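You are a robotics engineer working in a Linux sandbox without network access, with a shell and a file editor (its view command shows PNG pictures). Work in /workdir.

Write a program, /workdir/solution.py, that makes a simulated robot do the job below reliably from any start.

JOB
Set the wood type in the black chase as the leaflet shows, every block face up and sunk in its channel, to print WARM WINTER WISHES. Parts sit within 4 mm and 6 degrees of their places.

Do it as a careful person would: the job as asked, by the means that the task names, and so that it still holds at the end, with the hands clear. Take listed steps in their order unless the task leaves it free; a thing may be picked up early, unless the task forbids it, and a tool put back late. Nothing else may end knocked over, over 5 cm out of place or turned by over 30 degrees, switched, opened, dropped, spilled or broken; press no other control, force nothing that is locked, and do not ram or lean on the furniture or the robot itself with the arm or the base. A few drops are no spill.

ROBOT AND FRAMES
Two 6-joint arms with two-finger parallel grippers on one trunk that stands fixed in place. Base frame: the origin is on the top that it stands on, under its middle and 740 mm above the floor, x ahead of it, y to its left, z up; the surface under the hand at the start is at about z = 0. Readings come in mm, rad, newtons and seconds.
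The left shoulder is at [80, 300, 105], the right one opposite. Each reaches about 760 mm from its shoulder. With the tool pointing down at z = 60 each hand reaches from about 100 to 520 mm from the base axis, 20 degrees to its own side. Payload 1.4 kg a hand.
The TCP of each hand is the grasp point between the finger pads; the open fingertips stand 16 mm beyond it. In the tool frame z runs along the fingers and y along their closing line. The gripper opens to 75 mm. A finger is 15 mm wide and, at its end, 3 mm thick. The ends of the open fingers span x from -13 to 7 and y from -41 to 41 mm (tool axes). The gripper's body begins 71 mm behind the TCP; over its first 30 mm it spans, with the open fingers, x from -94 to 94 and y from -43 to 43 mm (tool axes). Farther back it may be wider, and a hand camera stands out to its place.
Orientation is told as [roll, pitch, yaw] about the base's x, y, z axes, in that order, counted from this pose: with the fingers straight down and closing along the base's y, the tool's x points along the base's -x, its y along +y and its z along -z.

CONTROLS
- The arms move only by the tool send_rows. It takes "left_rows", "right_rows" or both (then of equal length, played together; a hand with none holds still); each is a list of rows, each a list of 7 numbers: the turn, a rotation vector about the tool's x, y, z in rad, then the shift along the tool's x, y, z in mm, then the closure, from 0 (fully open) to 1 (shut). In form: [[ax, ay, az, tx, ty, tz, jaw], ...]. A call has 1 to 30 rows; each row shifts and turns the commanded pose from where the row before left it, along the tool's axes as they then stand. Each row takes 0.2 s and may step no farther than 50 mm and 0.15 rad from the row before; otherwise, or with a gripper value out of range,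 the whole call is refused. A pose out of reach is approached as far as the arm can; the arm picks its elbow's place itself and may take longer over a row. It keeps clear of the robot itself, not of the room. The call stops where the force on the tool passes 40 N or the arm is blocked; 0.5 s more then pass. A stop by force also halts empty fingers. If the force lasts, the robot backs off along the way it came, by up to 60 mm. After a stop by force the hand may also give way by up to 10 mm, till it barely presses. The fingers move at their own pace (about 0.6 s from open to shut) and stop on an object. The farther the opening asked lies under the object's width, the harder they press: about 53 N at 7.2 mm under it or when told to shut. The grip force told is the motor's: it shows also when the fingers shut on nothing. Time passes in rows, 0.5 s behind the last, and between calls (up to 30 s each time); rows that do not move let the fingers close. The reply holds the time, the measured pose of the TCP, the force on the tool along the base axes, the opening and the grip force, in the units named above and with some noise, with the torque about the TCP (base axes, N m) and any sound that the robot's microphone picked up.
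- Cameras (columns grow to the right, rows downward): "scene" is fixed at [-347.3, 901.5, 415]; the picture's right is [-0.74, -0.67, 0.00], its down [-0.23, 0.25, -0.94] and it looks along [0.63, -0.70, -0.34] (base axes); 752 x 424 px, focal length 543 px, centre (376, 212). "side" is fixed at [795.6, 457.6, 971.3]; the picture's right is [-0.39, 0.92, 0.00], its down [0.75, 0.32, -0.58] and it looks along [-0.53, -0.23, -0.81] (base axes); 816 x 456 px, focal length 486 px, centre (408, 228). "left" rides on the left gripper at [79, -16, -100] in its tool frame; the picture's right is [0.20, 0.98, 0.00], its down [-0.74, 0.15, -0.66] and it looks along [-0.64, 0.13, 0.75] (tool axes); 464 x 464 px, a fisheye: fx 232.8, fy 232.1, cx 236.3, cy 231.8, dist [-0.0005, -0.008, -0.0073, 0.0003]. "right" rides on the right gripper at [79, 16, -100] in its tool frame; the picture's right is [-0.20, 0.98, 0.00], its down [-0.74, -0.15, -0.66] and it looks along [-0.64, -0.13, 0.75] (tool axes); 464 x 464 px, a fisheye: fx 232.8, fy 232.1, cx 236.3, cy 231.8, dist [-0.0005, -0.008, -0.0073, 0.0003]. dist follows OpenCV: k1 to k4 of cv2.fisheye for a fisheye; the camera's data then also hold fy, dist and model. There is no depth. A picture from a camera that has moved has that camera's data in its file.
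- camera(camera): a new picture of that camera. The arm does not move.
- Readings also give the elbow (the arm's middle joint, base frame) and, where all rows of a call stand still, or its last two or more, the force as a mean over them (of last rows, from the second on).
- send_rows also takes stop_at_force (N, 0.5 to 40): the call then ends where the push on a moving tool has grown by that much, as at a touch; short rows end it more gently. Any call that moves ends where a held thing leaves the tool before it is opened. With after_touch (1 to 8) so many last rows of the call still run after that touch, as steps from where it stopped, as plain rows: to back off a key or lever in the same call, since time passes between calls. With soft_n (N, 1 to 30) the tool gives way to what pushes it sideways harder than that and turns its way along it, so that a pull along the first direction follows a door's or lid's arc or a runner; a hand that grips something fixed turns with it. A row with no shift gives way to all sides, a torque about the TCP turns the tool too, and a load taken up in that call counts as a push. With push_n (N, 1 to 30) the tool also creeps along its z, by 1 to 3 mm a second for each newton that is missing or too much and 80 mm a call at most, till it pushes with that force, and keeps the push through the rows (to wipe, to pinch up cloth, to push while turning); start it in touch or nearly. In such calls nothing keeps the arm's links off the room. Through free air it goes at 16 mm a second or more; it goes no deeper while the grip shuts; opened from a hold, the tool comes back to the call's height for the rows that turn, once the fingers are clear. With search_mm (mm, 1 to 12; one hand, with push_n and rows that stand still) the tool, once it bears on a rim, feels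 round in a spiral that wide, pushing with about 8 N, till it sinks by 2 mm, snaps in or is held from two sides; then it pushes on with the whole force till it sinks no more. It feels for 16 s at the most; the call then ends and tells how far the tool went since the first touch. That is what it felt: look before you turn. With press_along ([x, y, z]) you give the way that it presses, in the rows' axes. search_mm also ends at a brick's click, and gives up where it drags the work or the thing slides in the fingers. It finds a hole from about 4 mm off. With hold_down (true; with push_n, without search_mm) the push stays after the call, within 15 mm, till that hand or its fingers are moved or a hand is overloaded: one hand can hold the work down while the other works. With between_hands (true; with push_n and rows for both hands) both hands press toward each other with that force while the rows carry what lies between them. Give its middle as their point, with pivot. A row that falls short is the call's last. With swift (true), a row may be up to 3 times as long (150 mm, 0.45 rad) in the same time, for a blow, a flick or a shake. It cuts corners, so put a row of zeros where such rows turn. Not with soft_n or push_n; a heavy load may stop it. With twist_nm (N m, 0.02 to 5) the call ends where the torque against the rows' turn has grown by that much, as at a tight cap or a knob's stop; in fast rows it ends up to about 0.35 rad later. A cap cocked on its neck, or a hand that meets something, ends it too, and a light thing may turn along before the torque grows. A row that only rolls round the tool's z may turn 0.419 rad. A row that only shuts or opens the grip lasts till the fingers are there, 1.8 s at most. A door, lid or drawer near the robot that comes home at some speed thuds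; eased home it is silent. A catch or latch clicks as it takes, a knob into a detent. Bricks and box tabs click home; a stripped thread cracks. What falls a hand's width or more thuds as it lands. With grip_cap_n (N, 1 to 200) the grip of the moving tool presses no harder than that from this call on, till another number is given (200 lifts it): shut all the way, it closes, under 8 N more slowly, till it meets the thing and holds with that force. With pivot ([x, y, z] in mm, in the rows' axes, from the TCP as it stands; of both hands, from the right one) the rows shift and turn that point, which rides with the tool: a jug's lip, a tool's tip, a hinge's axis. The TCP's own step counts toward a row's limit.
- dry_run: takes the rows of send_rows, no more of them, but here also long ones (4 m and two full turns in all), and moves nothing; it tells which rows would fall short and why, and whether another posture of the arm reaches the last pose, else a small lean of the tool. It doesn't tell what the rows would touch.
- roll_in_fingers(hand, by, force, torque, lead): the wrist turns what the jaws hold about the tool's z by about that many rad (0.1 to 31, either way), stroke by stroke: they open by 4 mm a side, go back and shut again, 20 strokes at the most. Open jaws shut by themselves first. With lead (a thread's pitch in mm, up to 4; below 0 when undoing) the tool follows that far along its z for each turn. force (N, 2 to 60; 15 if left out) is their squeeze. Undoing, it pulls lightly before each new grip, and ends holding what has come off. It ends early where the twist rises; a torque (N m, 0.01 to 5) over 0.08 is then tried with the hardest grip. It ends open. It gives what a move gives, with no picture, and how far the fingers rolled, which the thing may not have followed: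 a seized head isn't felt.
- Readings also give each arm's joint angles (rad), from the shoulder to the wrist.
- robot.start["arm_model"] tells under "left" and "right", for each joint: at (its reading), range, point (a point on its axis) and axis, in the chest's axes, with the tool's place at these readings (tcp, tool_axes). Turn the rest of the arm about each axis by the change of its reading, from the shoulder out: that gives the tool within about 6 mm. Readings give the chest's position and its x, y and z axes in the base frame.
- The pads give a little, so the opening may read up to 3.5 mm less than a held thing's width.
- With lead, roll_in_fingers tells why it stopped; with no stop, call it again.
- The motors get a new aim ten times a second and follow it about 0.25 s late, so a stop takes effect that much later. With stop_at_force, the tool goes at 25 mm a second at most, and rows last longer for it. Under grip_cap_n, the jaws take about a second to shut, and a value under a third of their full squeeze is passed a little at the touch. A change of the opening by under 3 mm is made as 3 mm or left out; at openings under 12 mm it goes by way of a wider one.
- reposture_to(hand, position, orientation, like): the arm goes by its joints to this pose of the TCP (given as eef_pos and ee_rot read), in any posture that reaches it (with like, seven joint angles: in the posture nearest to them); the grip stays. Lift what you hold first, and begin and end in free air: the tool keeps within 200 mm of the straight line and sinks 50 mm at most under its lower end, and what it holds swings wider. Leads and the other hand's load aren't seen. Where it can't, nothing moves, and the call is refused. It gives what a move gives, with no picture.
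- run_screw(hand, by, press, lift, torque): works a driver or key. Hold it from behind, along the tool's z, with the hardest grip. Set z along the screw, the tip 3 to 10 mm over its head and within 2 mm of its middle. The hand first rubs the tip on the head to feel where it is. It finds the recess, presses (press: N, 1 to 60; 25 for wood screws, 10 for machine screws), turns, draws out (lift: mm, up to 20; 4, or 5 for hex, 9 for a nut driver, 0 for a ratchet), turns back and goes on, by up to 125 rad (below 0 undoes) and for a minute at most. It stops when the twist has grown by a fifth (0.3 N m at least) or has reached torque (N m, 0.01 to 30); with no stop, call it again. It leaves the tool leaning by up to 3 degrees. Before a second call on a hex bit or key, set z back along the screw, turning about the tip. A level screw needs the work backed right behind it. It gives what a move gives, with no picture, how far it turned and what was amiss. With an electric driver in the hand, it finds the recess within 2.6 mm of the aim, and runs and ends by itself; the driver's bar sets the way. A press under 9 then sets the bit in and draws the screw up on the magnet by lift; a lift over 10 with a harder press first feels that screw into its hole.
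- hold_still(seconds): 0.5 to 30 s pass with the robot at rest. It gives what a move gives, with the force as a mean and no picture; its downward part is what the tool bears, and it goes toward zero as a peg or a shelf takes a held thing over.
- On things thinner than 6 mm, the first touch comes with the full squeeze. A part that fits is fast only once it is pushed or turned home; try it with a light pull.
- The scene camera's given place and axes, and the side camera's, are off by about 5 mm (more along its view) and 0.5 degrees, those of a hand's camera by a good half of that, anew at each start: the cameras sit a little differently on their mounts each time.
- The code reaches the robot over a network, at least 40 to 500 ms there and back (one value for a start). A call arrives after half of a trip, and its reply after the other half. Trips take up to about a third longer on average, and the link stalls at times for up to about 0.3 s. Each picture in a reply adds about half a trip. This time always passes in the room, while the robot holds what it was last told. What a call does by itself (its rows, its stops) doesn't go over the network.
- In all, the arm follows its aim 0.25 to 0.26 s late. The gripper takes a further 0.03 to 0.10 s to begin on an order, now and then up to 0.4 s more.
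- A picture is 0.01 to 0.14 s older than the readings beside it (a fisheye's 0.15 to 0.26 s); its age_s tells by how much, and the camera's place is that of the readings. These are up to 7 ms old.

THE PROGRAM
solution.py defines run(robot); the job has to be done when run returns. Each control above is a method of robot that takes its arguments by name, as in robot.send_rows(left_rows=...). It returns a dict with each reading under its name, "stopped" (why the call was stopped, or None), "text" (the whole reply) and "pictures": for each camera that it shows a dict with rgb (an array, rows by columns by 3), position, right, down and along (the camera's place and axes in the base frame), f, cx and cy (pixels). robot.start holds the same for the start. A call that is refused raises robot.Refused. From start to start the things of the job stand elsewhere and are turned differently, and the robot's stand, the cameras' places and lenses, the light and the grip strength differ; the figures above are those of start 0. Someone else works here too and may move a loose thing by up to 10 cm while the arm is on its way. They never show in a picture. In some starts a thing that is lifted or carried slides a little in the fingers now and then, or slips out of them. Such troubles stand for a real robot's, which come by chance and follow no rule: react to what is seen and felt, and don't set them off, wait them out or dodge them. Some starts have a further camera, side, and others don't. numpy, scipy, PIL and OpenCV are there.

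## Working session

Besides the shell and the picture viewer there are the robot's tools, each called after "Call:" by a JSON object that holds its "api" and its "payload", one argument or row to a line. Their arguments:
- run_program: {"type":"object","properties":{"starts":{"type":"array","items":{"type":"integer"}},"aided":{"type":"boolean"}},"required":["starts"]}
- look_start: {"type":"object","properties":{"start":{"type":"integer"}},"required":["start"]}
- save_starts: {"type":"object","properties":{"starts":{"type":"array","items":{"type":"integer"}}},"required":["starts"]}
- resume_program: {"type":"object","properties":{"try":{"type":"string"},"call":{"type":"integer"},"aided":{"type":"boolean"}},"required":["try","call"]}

Start 0 reads:
time_s: 0.0
left_eef_pos: [399.0, 295.0, 104.3]
left_ee_rot: [-0.011, 0.002, 0.003]
left_force: [-1.2, 0.1, -0.8]
left_ft_torque: [0.0, 0.01, 0.0]
left_gripper_width: 75.0
left_gripper_force: 0.1
left_joint angles: [0.009, 0.436, 0.0, 1.374, 1.333, 1.56, 0.012]
left_elbow: [191.2, 299.0, 343.9]
right_eef_pos: [397.2, -295.1, 128.0]
right_ee_rot: [0.009, 0.024, -0.002]
right_force: [1.2, 0.7, -0.5]
right_ft_torque: [0.05, 0.02, 0.0]
right_gripper_width: 75.0
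right_gripper_force: 0.0
right_joint angles: [0.009, 0.456, 0.0, 1.255, 1.456, 1.562, 0.01]
right_elbow: [196.0, -299.0, 342.1]
chest position: [0.1, -0.1, 105.0]
chest axes: [[1.0, 0.0, 0.0], [0.0, 1.0, 0.0], [0.0, 0.0, 1.0]]
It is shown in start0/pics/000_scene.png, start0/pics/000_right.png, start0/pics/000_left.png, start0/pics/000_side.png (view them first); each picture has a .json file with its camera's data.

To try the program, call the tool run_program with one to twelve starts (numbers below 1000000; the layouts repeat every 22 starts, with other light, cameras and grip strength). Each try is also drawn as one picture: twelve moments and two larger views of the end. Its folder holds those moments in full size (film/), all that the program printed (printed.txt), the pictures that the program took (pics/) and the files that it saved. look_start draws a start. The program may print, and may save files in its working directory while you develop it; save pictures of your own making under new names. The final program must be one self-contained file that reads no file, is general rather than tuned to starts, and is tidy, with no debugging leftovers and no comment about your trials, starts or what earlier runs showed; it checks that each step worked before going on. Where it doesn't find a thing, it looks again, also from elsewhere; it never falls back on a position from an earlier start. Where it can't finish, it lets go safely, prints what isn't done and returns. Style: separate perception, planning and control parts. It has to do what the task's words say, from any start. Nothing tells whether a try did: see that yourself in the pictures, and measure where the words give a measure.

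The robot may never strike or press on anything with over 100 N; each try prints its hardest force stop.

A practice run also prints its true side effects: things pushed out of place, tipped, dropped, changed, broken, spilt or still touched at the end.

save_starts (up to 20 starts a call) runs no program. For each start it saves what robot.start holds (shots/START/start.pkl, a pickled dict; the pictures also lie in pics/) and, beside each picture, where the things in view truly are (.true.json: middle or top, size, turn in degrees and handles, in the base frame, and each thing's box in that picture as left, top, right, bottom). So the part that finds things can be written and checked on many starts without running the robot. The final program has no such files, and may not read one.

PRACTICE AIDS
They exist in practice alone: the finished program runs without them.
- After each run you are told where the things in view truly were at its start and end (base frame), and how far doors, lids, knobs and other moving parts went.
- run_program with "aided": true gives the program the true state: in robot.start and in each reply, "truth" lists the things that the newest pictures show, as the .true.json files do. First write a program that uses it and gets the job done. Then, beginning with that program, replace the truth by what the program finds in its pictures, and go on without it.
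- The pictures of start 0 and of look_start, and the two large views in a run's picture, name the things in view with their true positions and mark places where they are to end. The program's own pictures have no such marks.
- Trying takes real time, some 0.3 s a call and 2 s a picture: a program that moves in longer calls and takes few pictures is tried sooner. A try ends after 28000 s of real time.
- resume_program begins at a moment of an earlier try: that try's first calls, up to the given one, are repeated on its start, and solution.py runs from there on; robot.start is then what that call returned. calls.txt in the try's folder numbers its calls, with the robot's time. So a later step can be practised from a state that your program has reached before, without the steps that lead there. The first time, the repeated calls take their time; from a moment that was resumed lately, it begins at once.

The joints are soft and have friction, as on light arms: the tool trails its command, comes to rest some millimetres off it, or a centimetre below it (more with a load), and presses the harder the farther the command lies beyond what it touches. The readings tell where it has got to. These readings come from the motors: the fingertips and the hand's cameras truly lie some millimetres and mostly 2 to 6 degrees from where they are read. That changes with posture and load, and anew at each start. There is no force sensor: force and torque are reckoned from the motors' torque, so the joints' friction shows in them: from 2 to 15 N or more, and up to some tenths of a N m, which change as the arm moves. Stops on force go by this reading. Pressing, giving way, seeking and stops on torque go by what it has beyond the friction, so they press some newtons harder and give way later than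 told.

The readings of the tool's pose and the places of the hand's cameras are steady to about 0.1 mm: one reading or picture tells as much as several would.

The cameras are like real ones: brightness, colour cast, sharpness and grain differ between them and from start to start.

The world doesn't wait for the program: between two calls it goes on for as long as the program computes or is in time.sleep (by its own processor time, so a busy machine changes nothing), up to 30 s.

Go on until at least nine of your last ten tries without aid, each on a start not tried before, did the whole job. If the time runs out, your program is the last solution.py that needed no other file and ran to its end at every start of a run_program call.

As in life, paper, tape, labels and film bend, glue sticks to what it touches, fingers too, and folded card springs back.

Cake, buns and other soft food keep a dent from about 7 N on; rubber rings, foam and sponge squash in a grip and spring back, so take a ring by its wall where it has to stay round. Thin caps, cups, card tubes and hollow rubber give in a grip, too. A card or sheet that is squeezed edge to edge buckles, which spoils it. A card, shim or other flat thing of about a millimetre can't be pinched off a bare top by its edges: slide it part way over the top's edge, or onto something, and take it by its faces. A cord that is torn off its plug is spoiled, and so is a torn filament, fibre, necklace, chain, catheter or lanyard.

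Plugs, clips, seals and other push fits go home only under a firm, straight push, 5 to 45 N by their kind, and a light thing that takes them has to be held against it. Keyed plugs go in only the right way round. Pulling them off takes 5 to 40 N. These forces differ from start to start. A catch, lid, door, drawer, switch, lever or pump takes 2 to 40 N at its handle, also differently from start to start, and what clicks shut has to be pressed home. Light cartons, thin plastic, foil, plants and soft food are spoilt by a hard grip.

```bash
cd /workdir; ls -laR . | head -60; nproc; free -g; python3 -c "import cv2, numpy, scipy; print(cv2.__version__, numpy.__version__, scipy.__version__)"; cat start0/pics/*.json
```

```text
.:
total 16
drwxr-xr-x  4 agent agent 4096 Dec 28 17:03 .
drwxr-xr-x 22 root  root  4096 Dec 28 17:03 ..
drwxr-xr-x  2 agent agent 4096 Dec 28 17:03 pics
drwxr-xr-x  3 agent agent 4096 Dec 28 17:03 start0

./pics:
total 8
drwxr-xr-x 2 agent agent 4096 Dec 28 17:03 .
drwxr-xr-x 4 agent agent 4096 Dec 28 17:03 ..

./start0:
total 12
drwxr-xr-x 3 agent agent 4096 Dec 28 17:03 .
drwxr-xr-x 4 agent agent 4096 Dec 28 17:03 ..
drwxr-xr-x 2 agent agent 4096 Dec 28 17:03 pics

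./start0/pics:
total 1748
drwxr-xr-x 2 agent agent   4096 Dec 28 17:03 .
drwxr-xr-x 3 agent agent   4096 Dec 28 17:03 ..
-rw-r--r-- 1 agent agent    270 Jan  1  1970 000_left.json
-rw-r--r-- 1 agent agent 279124 Jan  1  1970 000_left.png
-rw-r--r-- 1 agent agent    274 Jan  1  1970 000_right.json
-rw-r--r-- 1 agent agent 261978 Jan  1  1970 000_right.png
-rw-r--r-- 1 agent agent    194 Jan  1  1970 000_scene.json
-rw-r--r-- 1 agent agent 468114 Jan  1  1970 000_scene.png
-rw-r--r-- 1 agent agent    193 Jan  1  1970 000_side.json
-rw-r--r-- 1 agent agent 748471 Jan  1  1970 000_side.png
2
               total        used        free      shared  buff/cache   available
Mem:               3           0           3           0           0           3
Swap:              0           0           0
4.12.0 2.3.5 1.16.1
{"position": [320.9, 279.7, 205.1], "right": [-0.2058, 0.9786, -0.0096], "down": [0.74, 0.162, 0.6528], "along": [0.6404, 0.1273, -0.7575], "f": 232.8, "cx": 236.3, "cy": 231.8, "fy": 232.1, "dist": [-0.0005, -0.008, -0.0073, 0.0003], "model": "fisheye", "age_s": 0.202}{"position": [321.6, -279.3, 230.3], "right": [0.2052, 0.9787, 0.0041], "down": [0.7546, -0.1609, 0.6361], "along": [0.6232, -0.1274, -0.7716], "f": 232.8, "cx": 236.3, "cy": 231.8, "fy": 232.1, "dist": [-0.0005, -0.008, -0.0073, 0.0003], "model": "fisheye", "age_s": 0.228}{"position": [-347.3, 901.5, 415.0], "right": [-0.7414, -0.671, 0.0], "down": [-0.227, 0.2508, -0.941], "along": [0.6315, -0.6977, -0.3383], "f": 542.8, "cx": 376.0, "cy": 212.0, "age_s": 0.088}{"position": [795.6, 457.6, 971.3], "right": [-0.3925, 0.9198, 0.0], "down": [0.7492, 0.3197, -0.58], "along": [-0.5335, -0.2276, -0.8146], "f": 485.8, "cx": 408.0, "cy": 228.0, "age_s": 0.114}
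```

View /workdir/start0/pics/000_scene.png

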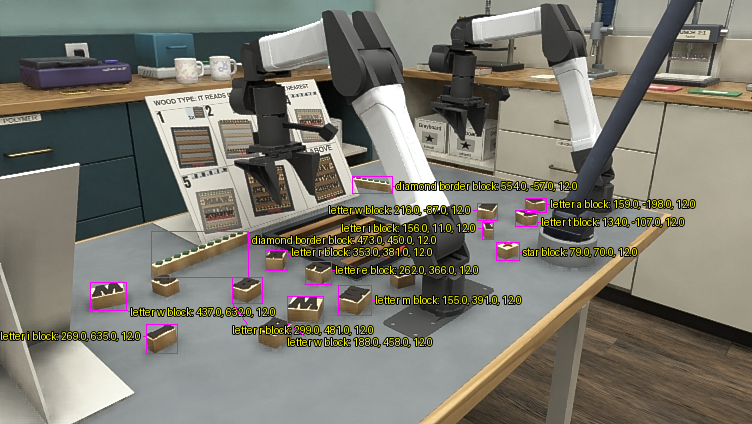

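View /workdir/start0/pics/000_side.png

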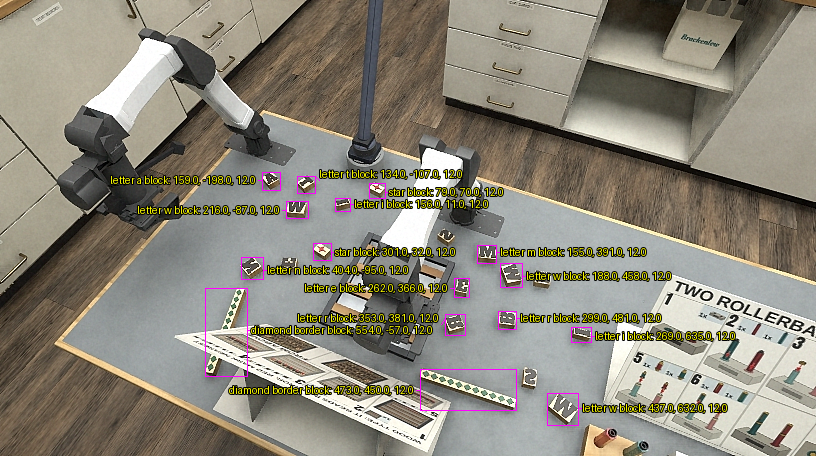

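View /workdir/start0/pics/000_left.png

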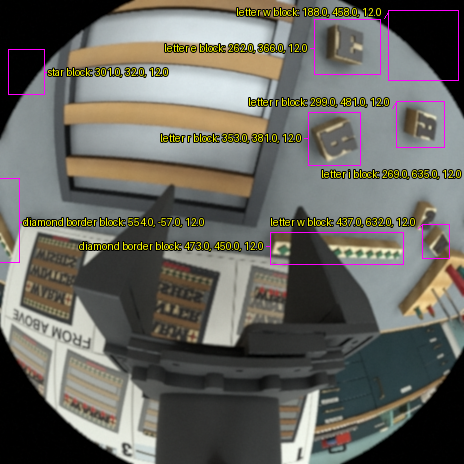

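View /workdir/start0/pics/000_right.png

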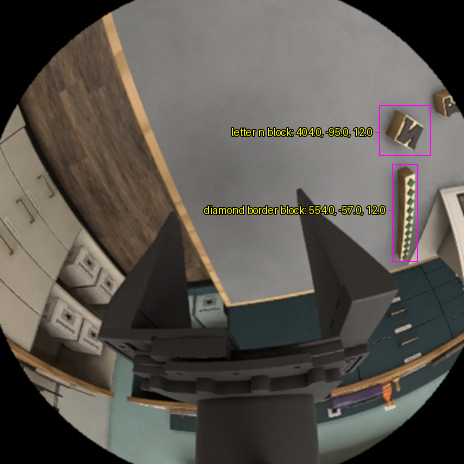

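Call:
{"api": "save_starts", "payload": {
  "starts": [0,1,2,3,4,5,6,7,8,9,10,11,12,13,14,15,16,17,18,19]
}}

```text
shots/0: start.pkl, pics/000_scene.true.json, pics/000_right.true.json, pics/000_left.true.json, pics/000_side.true.json
shots/1: start.pkl, pics/000_scene.true.json, pics/000_right.true.json, pics/000_left.true.json, pics/000_side.true.json
shots/2: start.pkl, pics/000_scene.true.json, pics/000_right.true.json, pics/000_left.true.json, pics/000_side.true.json
shots/3: start.pkl, pics/000_scene.true.json, pics/000_right.true.json, pics/000_left.true.json, pics/000_side.true.json
shots/4: start.pkl, pics/000_scene.true.json, pics/000_right.true.json, pics/000_left.true.json, pics/000_side.true.json
shots/5: start.pkl, pics/000_scene.true.json, pics/000_right.true.json, pics/000_left.true.json, pics/000_side.true.json
shots/6: start.pkl, pics/000_scene.true.json, pics/000_right.true.json, pics/000_left.true.json, pics/000_side.true.json
shots/7: start.pkl, pics/000_scene.true.json, pics/000_right.true.json, pics/000_left.true.json, pics/000_side.true.json
shots/8: start.pkl, pics/000_scene.true.json, pics/000_right.true.json, pics/000_left.true.json, pics/000_side.true.json
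shots/9: start.pkl, pics/000_scene.true.json, pics/000_right.true.json, pics/000_left.true.json, pics/000_side.true.json
shots/10: start.pkl, pics/000_scene.true.json, pics/000_right.true.json, pics/000_left.true.json, pics/000_side.true.json
shots/11: start.pkl, pics/000_scene.true.json, pics/000_right.true.json, pics/000_left.true.json, pics/000_side.true.json
shots/12: start.pkl, pics/000_scene.true.json, pics/000_right.true.json, pics/000_left.true.json, pics/000_side.true.json
shots/13: start.pkl, pics/000_scene.true.json, pics/000_right.true.json, pics/000_left.true.json, pics/000_side.true.json
shots/14: start.pkl, pics/000_scene.true.json, pics/000_right.true.json, pics/000_left.true.json, pics/000_side.true.json
shots/15: start.pkl, pics/000_scene.true.json, pics/000_right.true.json, pics/000_left.true.json, pics/000_side.true.json
shots/16: start.pkl, pics/000_scene.true.json, pics/000_right.true.json, pics/000_left.true.json, pics/000_side.true.json
shots/17: start.pkl, pics/000_scene.true.json, pics/000_right.true.json, pics/000_left.true.json, pics/000_side.true.json
shots/18: start.pkl, pics/000_scene.true.json, pics/000_right.true.json, pics/000_left.true.json, pics/000_side.true.json
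shots/19: start.pkl, pics/000_scene.true.json, pics/000_right.true.json, pics/000_left.true.json, pics/000_side.true.json
```

Call:
{"api": "look_start", "payload": {
  "start": 1
}}

```text
time_s: 0.0
left_eef_pos: [398.2, 294.1, 115.6]
left_ee_rot: [-0.012, 0.007, 0.0]
left_force: [0.1, -0.3, -0.2]
left_ft_torque: [-0.04, 0.01, -0.02]
left_gripper_width: 75.0
left_gripper_force: 0.1
left_joint angles: [0.009, 0.438, 0.0, 1.328, 1.382, 1.559, 0.01]
left_elbow: [192.0, 298.9, 344.0]
right_eef_pos: [398.0, -294.6, 120.3]
right_ee_rot: [0.013, 0.023, -0.004]
right_force: [0.0, -0.8, -0.4]
right_ft_torque: [0.03, 0.01, -0.02]
right_gripper_width: 75.0
right_gripper_force: 0.1
right_joint angles: [0.009, 0.454, 0.0, 1.286, 1.422, 1.559, 0.012]
right_elbow: [195.9, -299.2, 342.0]
chest position: [-0.0, -0.2, 104.9]
chest axes: [[1.0, 0.0, 0.0], [0.0, 1.0, 0.0], [0.0, 0.0, 1.0]]
pictures: runs/002_start1/pics/000_scene.png, runs/002_start1/pics/000_right.png, runs/002_start1/pics/000_left.png, runs/002_start1/pics/000_side.png
```

```bash
cd /workdir; ls shots/0 shots/0/pics; cat shots/0/pics/000_side.true.json; echo; cat shots/0/pics/000_scene.true.json; echo;  cat shots/0/pics/000_left.true.json; python3 -c "
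import pickle
d=pickle.load(open('shots/0/start.pkl','rb'))
for k,v in d.items():
    if k=='pictures':
        for kk,vv in v.items(): print(kk,{a:(b if a!='rgb' else b.shape) for a,b in vv.items()})
    else: print(k,v)
"
```

```text
shots/0:
pics
start.pkl

shots/0/pics:
000_left.json
000_left.png
000_left.true.json
000_right.json
000_right.png
000_right.true.json
000_scene.json
000_scene.png
000_scene.true.json
000_side.json
000_side.png
000_side.true.json
{"time_s": 0.0, "things": [{"name": "diamond border block", "centre": [473.0, 450.0, 12.0], "size": [190.0, 17.0, 23.0], "yaw": 95.0, "tilt": 0, "foot_top_z": [0.0, 23.0], "box": [420, 369, 516, 410]}, {"name": "diamond border block", "centre": [554.0, -57.0, 12.0], "size": [190.0, 17.0, 23.0], "yaw": -165.0, "tilt": 0, "foot_top_z": [0.0, 23.0], "box": [205, 288, 247, 376]}, {"name": "star block", "centre": [79.0, 70.0, 12.0], "size": [22.0, 34.0, 23.0], "yaw": 171.0, "tilt": 0, "foot_top_z": [0.0, 23.0], "box": [369, 183, 385, 198]}, {"name": "letter w block", "centre": [216.0, -87.0, 12.0], "size": [44.0, 34.0, 23.0], "yaw": 107.0, "tilt": 0, "foot_top_z": [0.0, 23.0], "box": [286, 201, 308, 218]}, {"name": "letter a block", "centre": [159.0, -198.0, 12.0], "size": [30.0, 34.0, 23.0], "yaw": 152.0, "tilt": 0, "foot_top_z": [0.0, 23.0], "box": [262, 172, 280, 190]}, {"name": "letter r block", "centre": [353.0, 381.0, 12.0], "size": [29.0, 34.0, 23.0], "yaw": -140.0, "tilt": 0, "foot_top_z": [0.0, 23.0], "box": [445, 314, 465, 335]}, {"name": "letter m block", "centre": [155.0, 391.0, 12.0], "size": [41.0, 34.0, 23.0], "yaw": 106.0, "tilt": 0, "foot_top_z": [0.0, 23.0], "box": [477, 245, 496, 263]}, {"name": "star block", "centre": [301.0, 32.0, 12.0], "size": [22.0, 34.0, 23.0], "yaw": 167.0, "tilt": 0, "foot_top_z":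 [0.0, 23.0], "box": [313, 243, 331, 260]}, {"name": "letter w block", "centre": [437.0, 632.0, 12.0], "size": [44.0, 34.0, 23.0], "yaw": 71.0, "tilt": 0, "foot_top_z": [0.0, 23.0], "box": [547, 393, 578, 425]}, {"name": "letter i block", "centre": [156.0, 11.0, 12.0], "size": [16.0, 34.0, 23.0], "yaw": 41.0, "tilt": 0, "foot_top_z": [0.0, 23.0], "box": [335, 198, 350, 211]}, {"name": "letter n block", "centre": [404.0, -95.0, 12.0], "size": [34.0, 34.0, 23.0], "yaw": -114.0, "tilt": 0, "foot_top_z": [0.0, 23.0], "box": [241, 257, 263, 279]}, {"name": "letter t block", "centre": [134.0, -107.0, 12.0], "size": [29.0, 34.0, 23.0], "yaw": 67.0, "tilt": 0, "foot_top_z": [0.0, 23.0], "box": [297, 176, 315, 193]}, {"name": "letter e block", "centre": [262.0, 366.0, 12.0], "size": [26.0, 34.0, 23.0], "yaw": -81.0, "tilt": 0, "foot_top_z": [0.0, 23.0], "box": [454, 278, 469, 297]}, {"name": "letter r block", "centre": [299.0, 481.0, 12.0], "size": [29.0, 34.0, 23.0], "yaw": 14.0, "tilt": 0, "foot_top_z": [0.0, 23.0], "box": [498, 311, 516, 329]}, {"name": "letter w block", "centre": [188.0, 458.0, 12.0], "size": [44.0, 34.0, 23.0], "yaw": 35.0, "tilt": 0, "foot_top_z": [0.0, 23.0], "box": [500, 263, 522, 287]}, {"name": "letter i block", "centre": [269.0, 635.0, 12.0], "size": [16.0, 34.0, 23.0], "yaw": 7.0, "tilt": 0, "foot_top_z": [0.0, 23.0], "box": [571, 327, 591, 342]}]}
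{"time_s": 0.0, "things": [{"name": "diamond border block", "centre": [473.0, 450.0, 12.0], "size": [190.0, 17.0, 23.0], "yaw": 95.0, "tilt": 0, "foot_top_z": [0.0, 23.0], "box": [151, 231, 248, 277]}, {"name": "diamond border block", "centre": [554.0, -57.0, 12.0], "size": [190.0, 17.0, 23.0], "yaw": -165.0, "tilt": 0, "foot_top_z": [0.0, 23.0], "box": [352, 176, 392, 193]}, {"name": "star block", "centre": [79.0, 70.0, 12.0], "size": [22.0, 34.0, 23.0], "yaw": 171.0, "tilt": 0, "foot_top_z": [0.0, 23.0], "box": [496, 242, 519, 260]}, {"name": "letter w block", "centre": [216.0, -87.0, 12.0], "size": [44.0, 34.0, 23.0], "yaw": 107.0, "tilt": 0, "foot_top_z": [0.0, 23.0], "box": [477, 203, 497, 220]}, {"name": "letter a block", "centre": [159.0, -198.0, 12.0], "size": [30.0, 34.0, 23.0], "yaw": 152.0, "tilt": 0, "foot_top_z": [0.0, 23.0], "box": [525, 198, 546, 212]}, {"name": "letter r block", "centre": [353.0, 381.0, 12.0], "size": [29.0, 34.0, 23.0], "yaw": -140.0, "tilt": 0, "foot_top_z": [0.0, 23.0], "box": [265, 250, 287, 270]}, {"name": "letter m block", "centre": [155.0, 391.0, 12.0], "size": [41.0, 34.0, 23.0], "yaw": 106.0, "tilt": 0, "foot_top_z": [0.0, 23.0], "box": [338, 285, 371, 315]}, {"name": "star block", "centre": [301.0, 32.0, 12.0], "size": [22.0, 34.0, 23.0], "yaw": 167.0, "tilt": 0, "foot_top_z": [0.0, 23.0]}, {"name": "letter w block", "centre": [437.0, 632.0, 12.0], "size": [44.0, 34.0, 23.0], "yaw": 71.0, "tilt": 0, "foot_top_z": [0.0, 23.0], "box": [90, 282, 126, 310]}, {"name": "letter i block", "centre": [156.0, 11.0, 12.0], "size": [16.0, 34.0, 23.0], "yaw": 41.0, "tilt": 0, "foot_top_z": [0.0, 23.0], "box": [482, 222, 493, 239]}, {"name": "letter n block", "centre": [404.0, -95.0, 12.0], "size": [34.0, 34.0, 23.0], "yaw": -114.0, "tilt": 0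, "foot_top_z": [0.0, 23.0]}, {"name": "letter t block", "centre": [134.0, -107.0, 12.0], "size": [29.0, 34.0, 23.0], "yaw": 67.0, "tilt": 0, "foot_top_z": [0.0, 23.0], "box": [515, 210, 537, 226]}, {"name": "letter e block", "centre": [262.0, 366.0, 12.0], "size": [26.0, 34.0, 23.0], "yaw": -81.0, "tilt": 0, "foot_top_z": [0.0, 23.0], "box": [305, 261, 331, 284]}, {"name": "letter r block", "centre": [299.0, 481.0, 12.0], "size": [29.0, 34.0, 23.0], "yaw": 14.0, "tilt": 0, "foot_top_z": [0.0, 23.0], "box": [232, 277, 262, 303]}, {"name": "letter w block", "centre": [188.0, 458.0, 12.0], "size": [44.0, 34.0, 23.0], "yaw": 35.0, "tilt": 0, "foot_top_z": [0.0, 23.0], "box": [287, 296, 323, 323]}, {"name": "letter i block", "centre": [269.0, 635.0, 12.0], "size": [16.0, 34.0, 23.0], "yaw": 7.0, "tilt": 0, "foot_top_z": [0.0, 23.0], "box": [146, 324, 177, 353]}]}
{"time_s": 0.0, "things": [{"name": "diamond border block", "centre": [473.0, 450.0, 12.0], "size": [190.0, 17.0, 23.0], "yaw": 95.0, "tilt": 0, "foot_top_z": [0.0, 23.0], "box": [270, 232, 403, 264]}, {"name": "diamond border block", "centre": [554.0, -57.0, 12.0], "size": [190.0, 17.0, 23.0], "yaw": -165.0, "tilt": 0, "foot_top_z": [0.0, 23.0], "box": [-19, 178, 19, 262]}, {"name": "star block", "centre": [79.0, 70.0, 12.0], "size": [22.0, 34.0, 23.0], "yaw": 171.0, "tilt": 0, "foot_top_z": [0.0, 23.0]}, {"name": "letter w block", "centre": [216.0, -87.0, 12.0], "size": [44.0, 34.0, 23.0], "yaw": 107.0, "tilt": 0, "foot_top_z": [0.0, 23.0]}, {"name": "letter a block", "centre": [159.0, -198.0, 12.0], "size": [30.0, 34.0, 23.0], "yaw": 152.0, "tilt": 0, "foot_top_z": [0.0, 23.0]}, {"name": "letter r block", "centre": [353.0, 381.0, 12.0], "size": [29.0, 34.0, 23.0], "yaw": -140.0, "tilt": 0, "foot_top_z": [0.0, 23.0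], "box": [308, 112, 360, 165]}, {"name": "letter m block", "centre": [155.0, 391.0, 12.0], "size": [41.0, 34.0, 23.0], "yaw": 106.0, "tilt": 0, "foot_top_z": [0.0, 23.0]}, {"name": "star block", "centre": [301.0, 32.0, 12.0], "size": [22.0, 34.0, 23.0], "yaw": 167.0, "tilt": 0, "foot_top_z": [0.0, 23.0], "box": [8, 49, 44, 94]}, {"name": "letter w block", "centre": [437.0, 632.0, 12.0], "size": [44.0, 34.0, 23.0], "yaw": 71.0, "tilt": 0, "foot_top_z": [0.0, 23.0], "box": [422, 224, 449, 258]}, {"name": "letter i block", "centre": [156.0, 11.0, 12.0], "size": [16.0, 34.0, 23.0], "yaw": 41.0, "tilt": 0, "foot_top_z": [0.0, 23.0]}, {"name": "letter n block", "centre": [404.0, -95.0, 12.0], "size": [34.0, 34.0, 23.0], "yaw": -114.0, "tilt": 0, "foot_top_z": [0.0, 23.0]}, {"name": "letter t block", "centre": [134.0, -107.0, 12.0], "size": [29.0, 34.0, 23.0], "yaw": 67.0, "tilt": 0, "foot_top_z": [0.0, 23.0]}, {"name": "letter e block", "centre": [262.0, 366.0, 12.0], "size": [26.0, 34.0, 23.0], "yaw": -81.0, "tilt": 0, "foot_top_z": [0.0, 23.0], "box": [314, 19, 380, 74]}, {"name": "letter r block", "centre": [299.0, 481.0, 12.0], "size": [29.0, 34.0, 23.0], "yaw": 14.0, "tilt": 0, "foot_top_z": [0.0, 23.0], "box": [396, 101, 444, 147]}, {"name": "letter w block", "centre": [188.0, 458.0, 12.0], "size": [44.0, 34.0, 23.0], "yaw": 35.0, "tilt": 0, "foot_top_z": [0.0, 23.0], "box": [388, 10, 458, 80]}, {"name": "letter i block", "centre": [269.0, 635.0, 12.0], "size": [16.0, 34.0, 23.0], "yaw": 7.0, "tilt": 0, "foot_top_z": [0.0, 23.0], "box": [466, 137, 486, 161]}]}stopped None
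text time_s: 0.0
left_eef_pos: [399.0, 295.0, 104.3]
left_ee_rot: [-0.011, 0.002, 0.003]
left_force: [-1.2, 0.1, -0.8]
left_ft_torque: [0.0, 0.01, 0.0]
left_gripper_width: 75.0
left_gripper_force: 0.1
left_joint angles: [0.009, 0.436, 0.0, 1.374, 1.333, 1.56, 0.012]
left_elbow: [191.2, 299.0, 343.9]
right_eef_pos: [397.2, -295.1, 128.0]
right_ee_rot: [0.009, 0.024, -0.002]
right_force: [1.2, 0.7, -0.5]
right_ft_torque: [0.05, 0.02, 0.0]
right_gripper_width: 75.0
right_gripper_force: 0.0
right_joint angles: [0.009, 0.456, 0.0, 1.255, 1.456, 1.562, 0.01]
right_elbow: [196.0, -299.0, 342.1]
chest position: [0.1, -0.1, 105.0]
chest axes: [[1.0, 0.0, 0.0], [0.0, 1.0, 0.0], [0.0, 0.0, 1.0]]
time_s 0.0
left_eef_pos [399.0, 295.0, 104.3]
left_ee_rot [-0.011, 0.002, 0.003]
left_force [-1.2, 0.1, -0.8]
left_ft_torque [0.0, 0.01, 0.0]
left_gripper_width 75.0
left_gripper_force 0.1
left_joint angles [0.009, 0.436, 0.0, 1.374, 1.333, 1.56, 0.012]
left_elbow [191.2, 299.0, 343.9]
right_eef_pos [397.2, -295.1, 128.0]
right_ee_rot [0.009, 0.024, -0.002]
right_force [1.2, 0.7, -0.5]
right_ft_torque [0.05, 0.02, 0.0]
right_gripper_width 75.0
right_gripper_force 0.0
right_joint angles [0.009, 0.456, 0.0, 1.255, 1.456, 1.562, 0.01]
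right_elbow [196.0, -299.0, 342.1]
chest position [0.1, -0.1, 105.0]
chest axes [[1.0, 0.0, 0.0], [0.0, 1.0, 0.0], [0.0, 0.0, 1.0]]
scene {'position': array([-347.3,  901.5,  415. ]), 'right': array([-0.7414, -0.671 ,  0.    ]), 'down': array([-0.227 ,  0.2508, -0.941 ]), 'along': array([ 0.6315, -0.6977, -0.3383]), 'f': 542.8, 'cx': 376.0, 'cy': 212.0, 'age_s': 0.088, 'rgb': (424, 752, 3)}
right {'position': array([ 321.6, -279.3,  230.3]), 'right': array([0.2052, 0.9787, 0.0041]), 'down': array([ 0.7546, -0.1609,  0.6361]), 'along': array([ 0.6232, -0.1274, -0.7716]), 'f': 232.8, 'cx': 236.3, 'cy': 231.8, 'fy': 232.1, 'dist': array([-0.0005, -0.008 , -0.0073,  0.0003]), 'model': 'fisheye', 'age_s': 0.228, 'rgb': (464, 464, 3)}
left {'position': array([320.9, 279.7, 205.1]), 'right': array([-0.2058,  0.9786, -0.0096]), 'down': array([0.74  , 0.162 , 0.6528]), 'along': array([ 0.6404,  0.1273, -0.7575]), 'f': 232.8, 'cx': 236.3, 'cy': 231.8, 'fy': 232.1, 'dist': array([-0.0005, -0.008 , -0.0073,  0.0003]), 'model': 'fisheye', 'age_s': 0.202, 'rgb': (464, 464, 3)}
side {'position': array([795.6, 457.6, 971.3]), 'right': array([-0.3925,  0.9198,  0.    ]), 'down': array([ 0.7492,  0.3197, -0.58  ]), 'along': array([-0.5335, -0.2276, -0.8146]), 'f': 485.8, 'cx': 408.0, 'cy': 228.0, 'age_s': 0.114, 'rgb': (456, 816, 3)}
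arm_model {'left': {'at': [0.00785, 0.43598, 0.0, 1.3741, 1.33396, 1.55998, 0.01169], 'range': [[-2.58309, 3.01942], [-1.53589, 2.05949], [0.0, 0.0], [0.03491, 3.05433], [-1.53589, 1.53589], [0.03491, 3.10669], [-2.05949, 2.05949]], 'point': [[60.0, 300.0, -40.9], [80.0, 299.8, 0.0], [80.0, 299.8, 0.0], [191.5, 298.9, 239.3], [443.7, 297.0, 239.6], [483.0, 296.7, 165.5], [443.5, 296.6, 130.3]], 'axis': [[0.0, 0.0, -1.0], [0.0079, 1.0, 0.0], [0.0, 0.0, 0.0], [0.0079, 1.0, 0.0], [0.0079, 1.0, 0.0], [1.0, -0.0079, -0.0023], [0.0024, 0.0108, 0.9999]], 'slides': [False, False, False, False, False, False, False], 'tcp': [399.1, 295.0, -0.6], 'tool_axes': [[-1.0, -0.0038, 0.0025], [-0.0039, 0.9999, -0.0108], [-0.0024, -0.0108, -0.9999]]}, 'right': {'at': [0.00873, 0.45588, 0.0, 1.25524, 1.45543, 1.56155, 0.01065], 'range': [[-2.58309, 3.01942], [-1.53589, 2.05949], [0.0, 0.0], [0.03491, 3.05433], [-1.53589, 1.53589], [0.03491, 3.10669], [-2.05949, 2.05949]], 'point': [[60.0, -300.0, -40.9], [80.0, -299.8, 0.0], [80.0, -299.8, 0.0], [196.2, -298.8, 237.1], [447.2, -296.6, 262.2], [484.8, -296.3, 187.3], [444.5, -296.3, 153.0]], 'axis': [[0.0, 0.0, 1.0], [-0.0087, 1.0, 0.0], [0.0, 0.0, 0.0], [-0.0087, 1.0, 0.0], [-0.0087, 1.0, 0.0], [-0.9997, -0.0087, 0.0249], [-0.025, 0.0091, -0.9996]], 'slides': [False, False, False, False, False, False, False], 'tcp': [397.2, -295.0, 23.1], 'tool_axes': [[-0.9997, 0.0019, 0.025], [0.0021, 1.0, 0.009], [-0.025, 0.0091, -0.9996]]}}
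```

View /workdir/runs/002_start1/pics/000_scene.png

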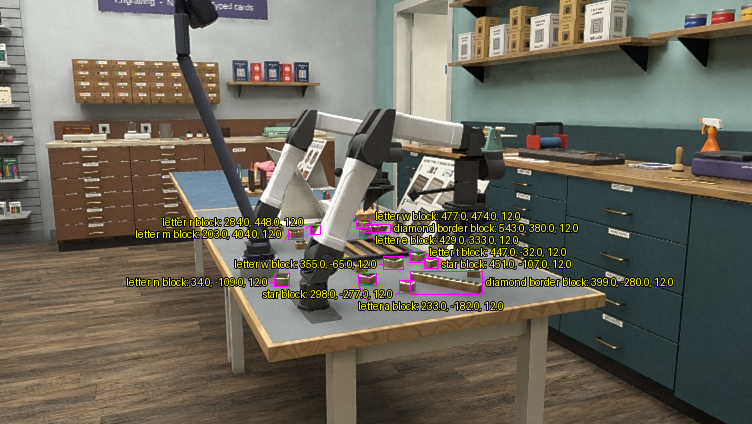

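View /workdir/runs/002_start1/pics/000_side.png

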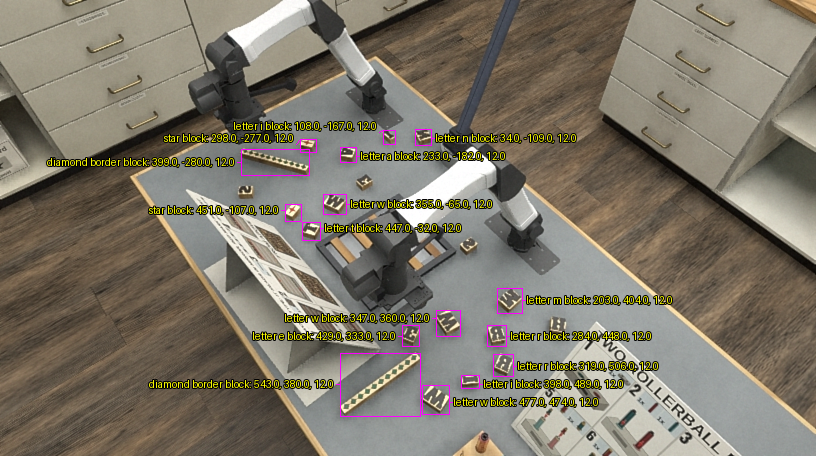

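```bash
cd /workdir; mkdir -p view; python3 -c "
import json,pickle
for s in range(20):
    d=pickle.load(open(f'shots/{s}/start.pkl','rb'))
    print(s,list(d['pictures']), [ (k,d['pictures'][k]['position'].tolist(), d['pictures'][k]['f'], d['pictures'][k]['rgb'].shape) for k in d['pictures'] if k in('scene','side')], d['left_eef_pos'], d['right_eef_pos'], d['chest position'])
"
python3 -c "
from PIL import Image
import numpy as np
ims=[Image.open(f'shots/{s}/pics/000_scene.png') for s in range(20)]
for k in range(0,20,6):
    W=Image.new('RGB',(752*2,424*3))
    for i,im in enumerate(ims[k:k+6]): W.paste(im,((i%2)*752,(i//2)*424))
    W.save(f'view/scenes{k}.png')
im=Image.open('shots/0/pics/000_scene.png').crop((130,70,380,260)).resize((1250,950),Image.LANCZOS); im.save('view/leaf0.png')
"
```

```text
0 ['scene', 'right', 'left', 'side'] [('scene', [-347.3, 901.5, 415.0], 542.8, (424, 752, 3)), ('side', [795.6, 457.6, 971.3], 485.8, (456, 816, 3))] [399.0, 295.0, 104.3] [397.2, -295.1, 128.0] [0.1, -0.1, 105.0]
1 ['scene', 'right', 'left', 'side'] [('scene', [-279.4, -1494.0, 427.0], 582.5, (424, 752, 3)), ('side', [791.7, 767.5, 1186.5], 598.7, (456, 816, 3))] [398.2, 294.1, 115.6] [398.0, -294.6, 120.3] [-0.0, -0.2, 104.9]
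2 ['scene', 'right', 'left', 'side'] [('scene', [442.8, -982.6, 335.6], 582.5, (424, 752, 3)), ('side', [-428.8, -893.1, 1561.1], 626.4, (456, 816, 3))] [398.1, 294.9, 115.5] [398.4, -294.5, 120.6] [0.1, -0.0, 105.0]
3 ['scene', 'right', 'left', 'side'] [('scene', [-650.6, -1129.2, 561.5], 582.5, (424, 752, 3)), ('side', [-25.8, 414.6, 989.6], 541.9, (456, 816, 3))] [398.8, 293.9, 113.9] [259.8, -475.2, 119.6] [0.1, 0.0, 104.9]
4 ['scene', 'right', 'left', 'side'] [('scene', [-521.1, -954.2, 539.9], 582.5, (424, 752, 3)), ('side', [-123.3, 707.4, 1223.5], 626.4, (456, 816, 3))] [398.7, 294.9, 116.2] [398.5, -294.5, 121.1] [-0.0, 0.0, 105.0]
5 ['scene', 'right', 'left', 'side'] [('scene', [-357.6, -635.5, 578.3], 582.5, (424, 752, 3)), ('side', [-558.2, -985.2, 1344.7], 626.4, (456, 816, 3))] [398.2, 294.2, 112.1] [400.6, -294.4, 119.8] [0.0, 0.1, 105.1]
6 ['scene', 'right', 'left', 'side'] [('scene', [-332.5, -535.4, 557.5], 582.5, (424, 752, 3)), ('side', [863.6, 345.2, 891.7], 433.6, (456, 816, 3))] [398.5, 298.6, 116.2] [395.8, -295.2, 124.1] [0.0, 0.0, 105.1]
7 ['scene', 'right', 'left', 'side'] [('scene', [-954.8, -991.8, 614.5], 582.5, (424, 752, 3)), ('side', [920.3, -93.1, 820.4], 479.4, (456, 816, 3))] [162.1, 541.2, 112.0] [400.3, -294.6, 119.9] [0.0, 0.2, 105.3]
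8 ['scene', 'right', 'left', 'side'] [('scene', [-181.9, -1018.5, 353.4], 582.5, (424, 752, 3)), ('side', [728.2, -673.2, 887.6], 416.1, (456, 816, 3))] [397.4, 295.2, 119.8] [396.9, -294.9, 125.2] [0.1, -0.0, 105.0]
9 ['scene', 'right', 'left', 'side'] [('scene', [111.7, -1119.7, 332.8], 582.5, (424, 752, 3)), ('side', [1031.9, -360.9, 736.5], 626.4, (456, 816, 3))] [396.7, 295.2, 118.3] [397.6, -294.5, 123.5] [0.0, -0.1, 105.0]
10 ['scene', 'right', 'left', 'side'] [('scene', [-483.4, -1039.3, 642.1], 582.5, (424, 752, 3)), ('side', [-390.4, -1149.1, 1335.3], 626.4, (456, 816, 3))] [400.2, 295.5, 114.5] [399.1, -293.9, 121.1] [0.1, 0.1, 105.0]
11 ['scene', 'right', 'left', 'side'] [('scene', [-464.6, -820.5, 382.2], 582.5, (424, 752, 3)), ('side', [1007.9, 67.1, 802.2], 616.0, (456, 816, 3))] [399.4, 294.8, 123.1] [395.3, -295.3, 128.3] [0.1, 0.2, 105.1]
12 ['scene', 'right', 'left', 'side'] [('scene', [-282.7, 707.5, 485.3], 582.5, (424, 752, 3)), ('side', [1077.3, -198.5, 703.3], 538.2, (456, 816, 3))] [398.6, 294.3, 116.0] [397.6, -295.4, 121.3] [0.0, 0.0, 105.0]
13 ['scene', 'right', 'left', 'side'] [('scene', [-247.4, -911.9, 407.1], 582.5, (424, 752, 3)), ('side', [-556.4, -920.8, 1464.3], 626.4, (456, 816, 3))] [397.2, 294.6, 120.7] [394.6, -295.5, 126.2] [0.3, 0.0, 104.9]
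14 ['scene', 'right', 'left', 'side'] [('scene', [-425.0, 1269.7, 645.1], 582.5, (424, 752, 3)), ('side', [978.1, 705.0, 1203.5], 625.1, (456, 816, 3))] [391.7, 294.3, 119.1] [398.9, -295.3, 120.8] [-0.0, -0.0, 105.0]
15 ['scene', 'right', 'left', 'side'] [('scene', [-62.8, 455.6, 1080.9], 443.5, (424, 752, 3)), ('side', [836.4, 267.8, 905.0], 538.9, (456, 816, 3))] [399.8, 294.4, 109.3] [398.8, -295.1, 120.7] [0.1, 0.0, 104.8]
16 ['scene', 'right', 'left', 'side'] [('scene', [-476.0, -611.4, 411.5], 582.5, (424, 752, 3)), ('side', [-282.8, 623.7, 880.6], 528.5, (456, 816, 3))] [397.7, 295.0, 119.6] [398.0, -294.8, 124.9] [0.1, 0.1, 104.9]
17 ['scene', 'right', 'left', 'side'] [('scene', [-267.3, 772.1, 584.1], 582.5, (424, 752, 3)), ('side', [-301.4, 719.1, 1196.3], 626.4, (456, 816, 3))] [396.4, 295.3, 115.8] [398.7, -294.7, 120.9] [-0.0, 0.0, 105.0]
18 ['scene', 'right', 'left', 'side'] [('scene', [-153.0, -1151.7, 446.3], 582.5, (424, 752, 3)), ('side', [1118.0, 747.0, 981.7], 626.4, (456, 816, 3))] [397.2, 294.5, 126.3] [397.2, -295.1, 124.7] [0.1, -0.0, 105.0]
19 ['scene', 'right', 'left', 'side'] [('scene', [-379.5, 688.7, 354.1], 582.5, (424, 752, 3)), ('side', [-107.9, -604.8, 923.2], 522.3, (456, 816, 3))] [397.3, 295.1, 122.5] [394.9, -294.6, 127.3] [0.1, -0.1, 104.9]
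```

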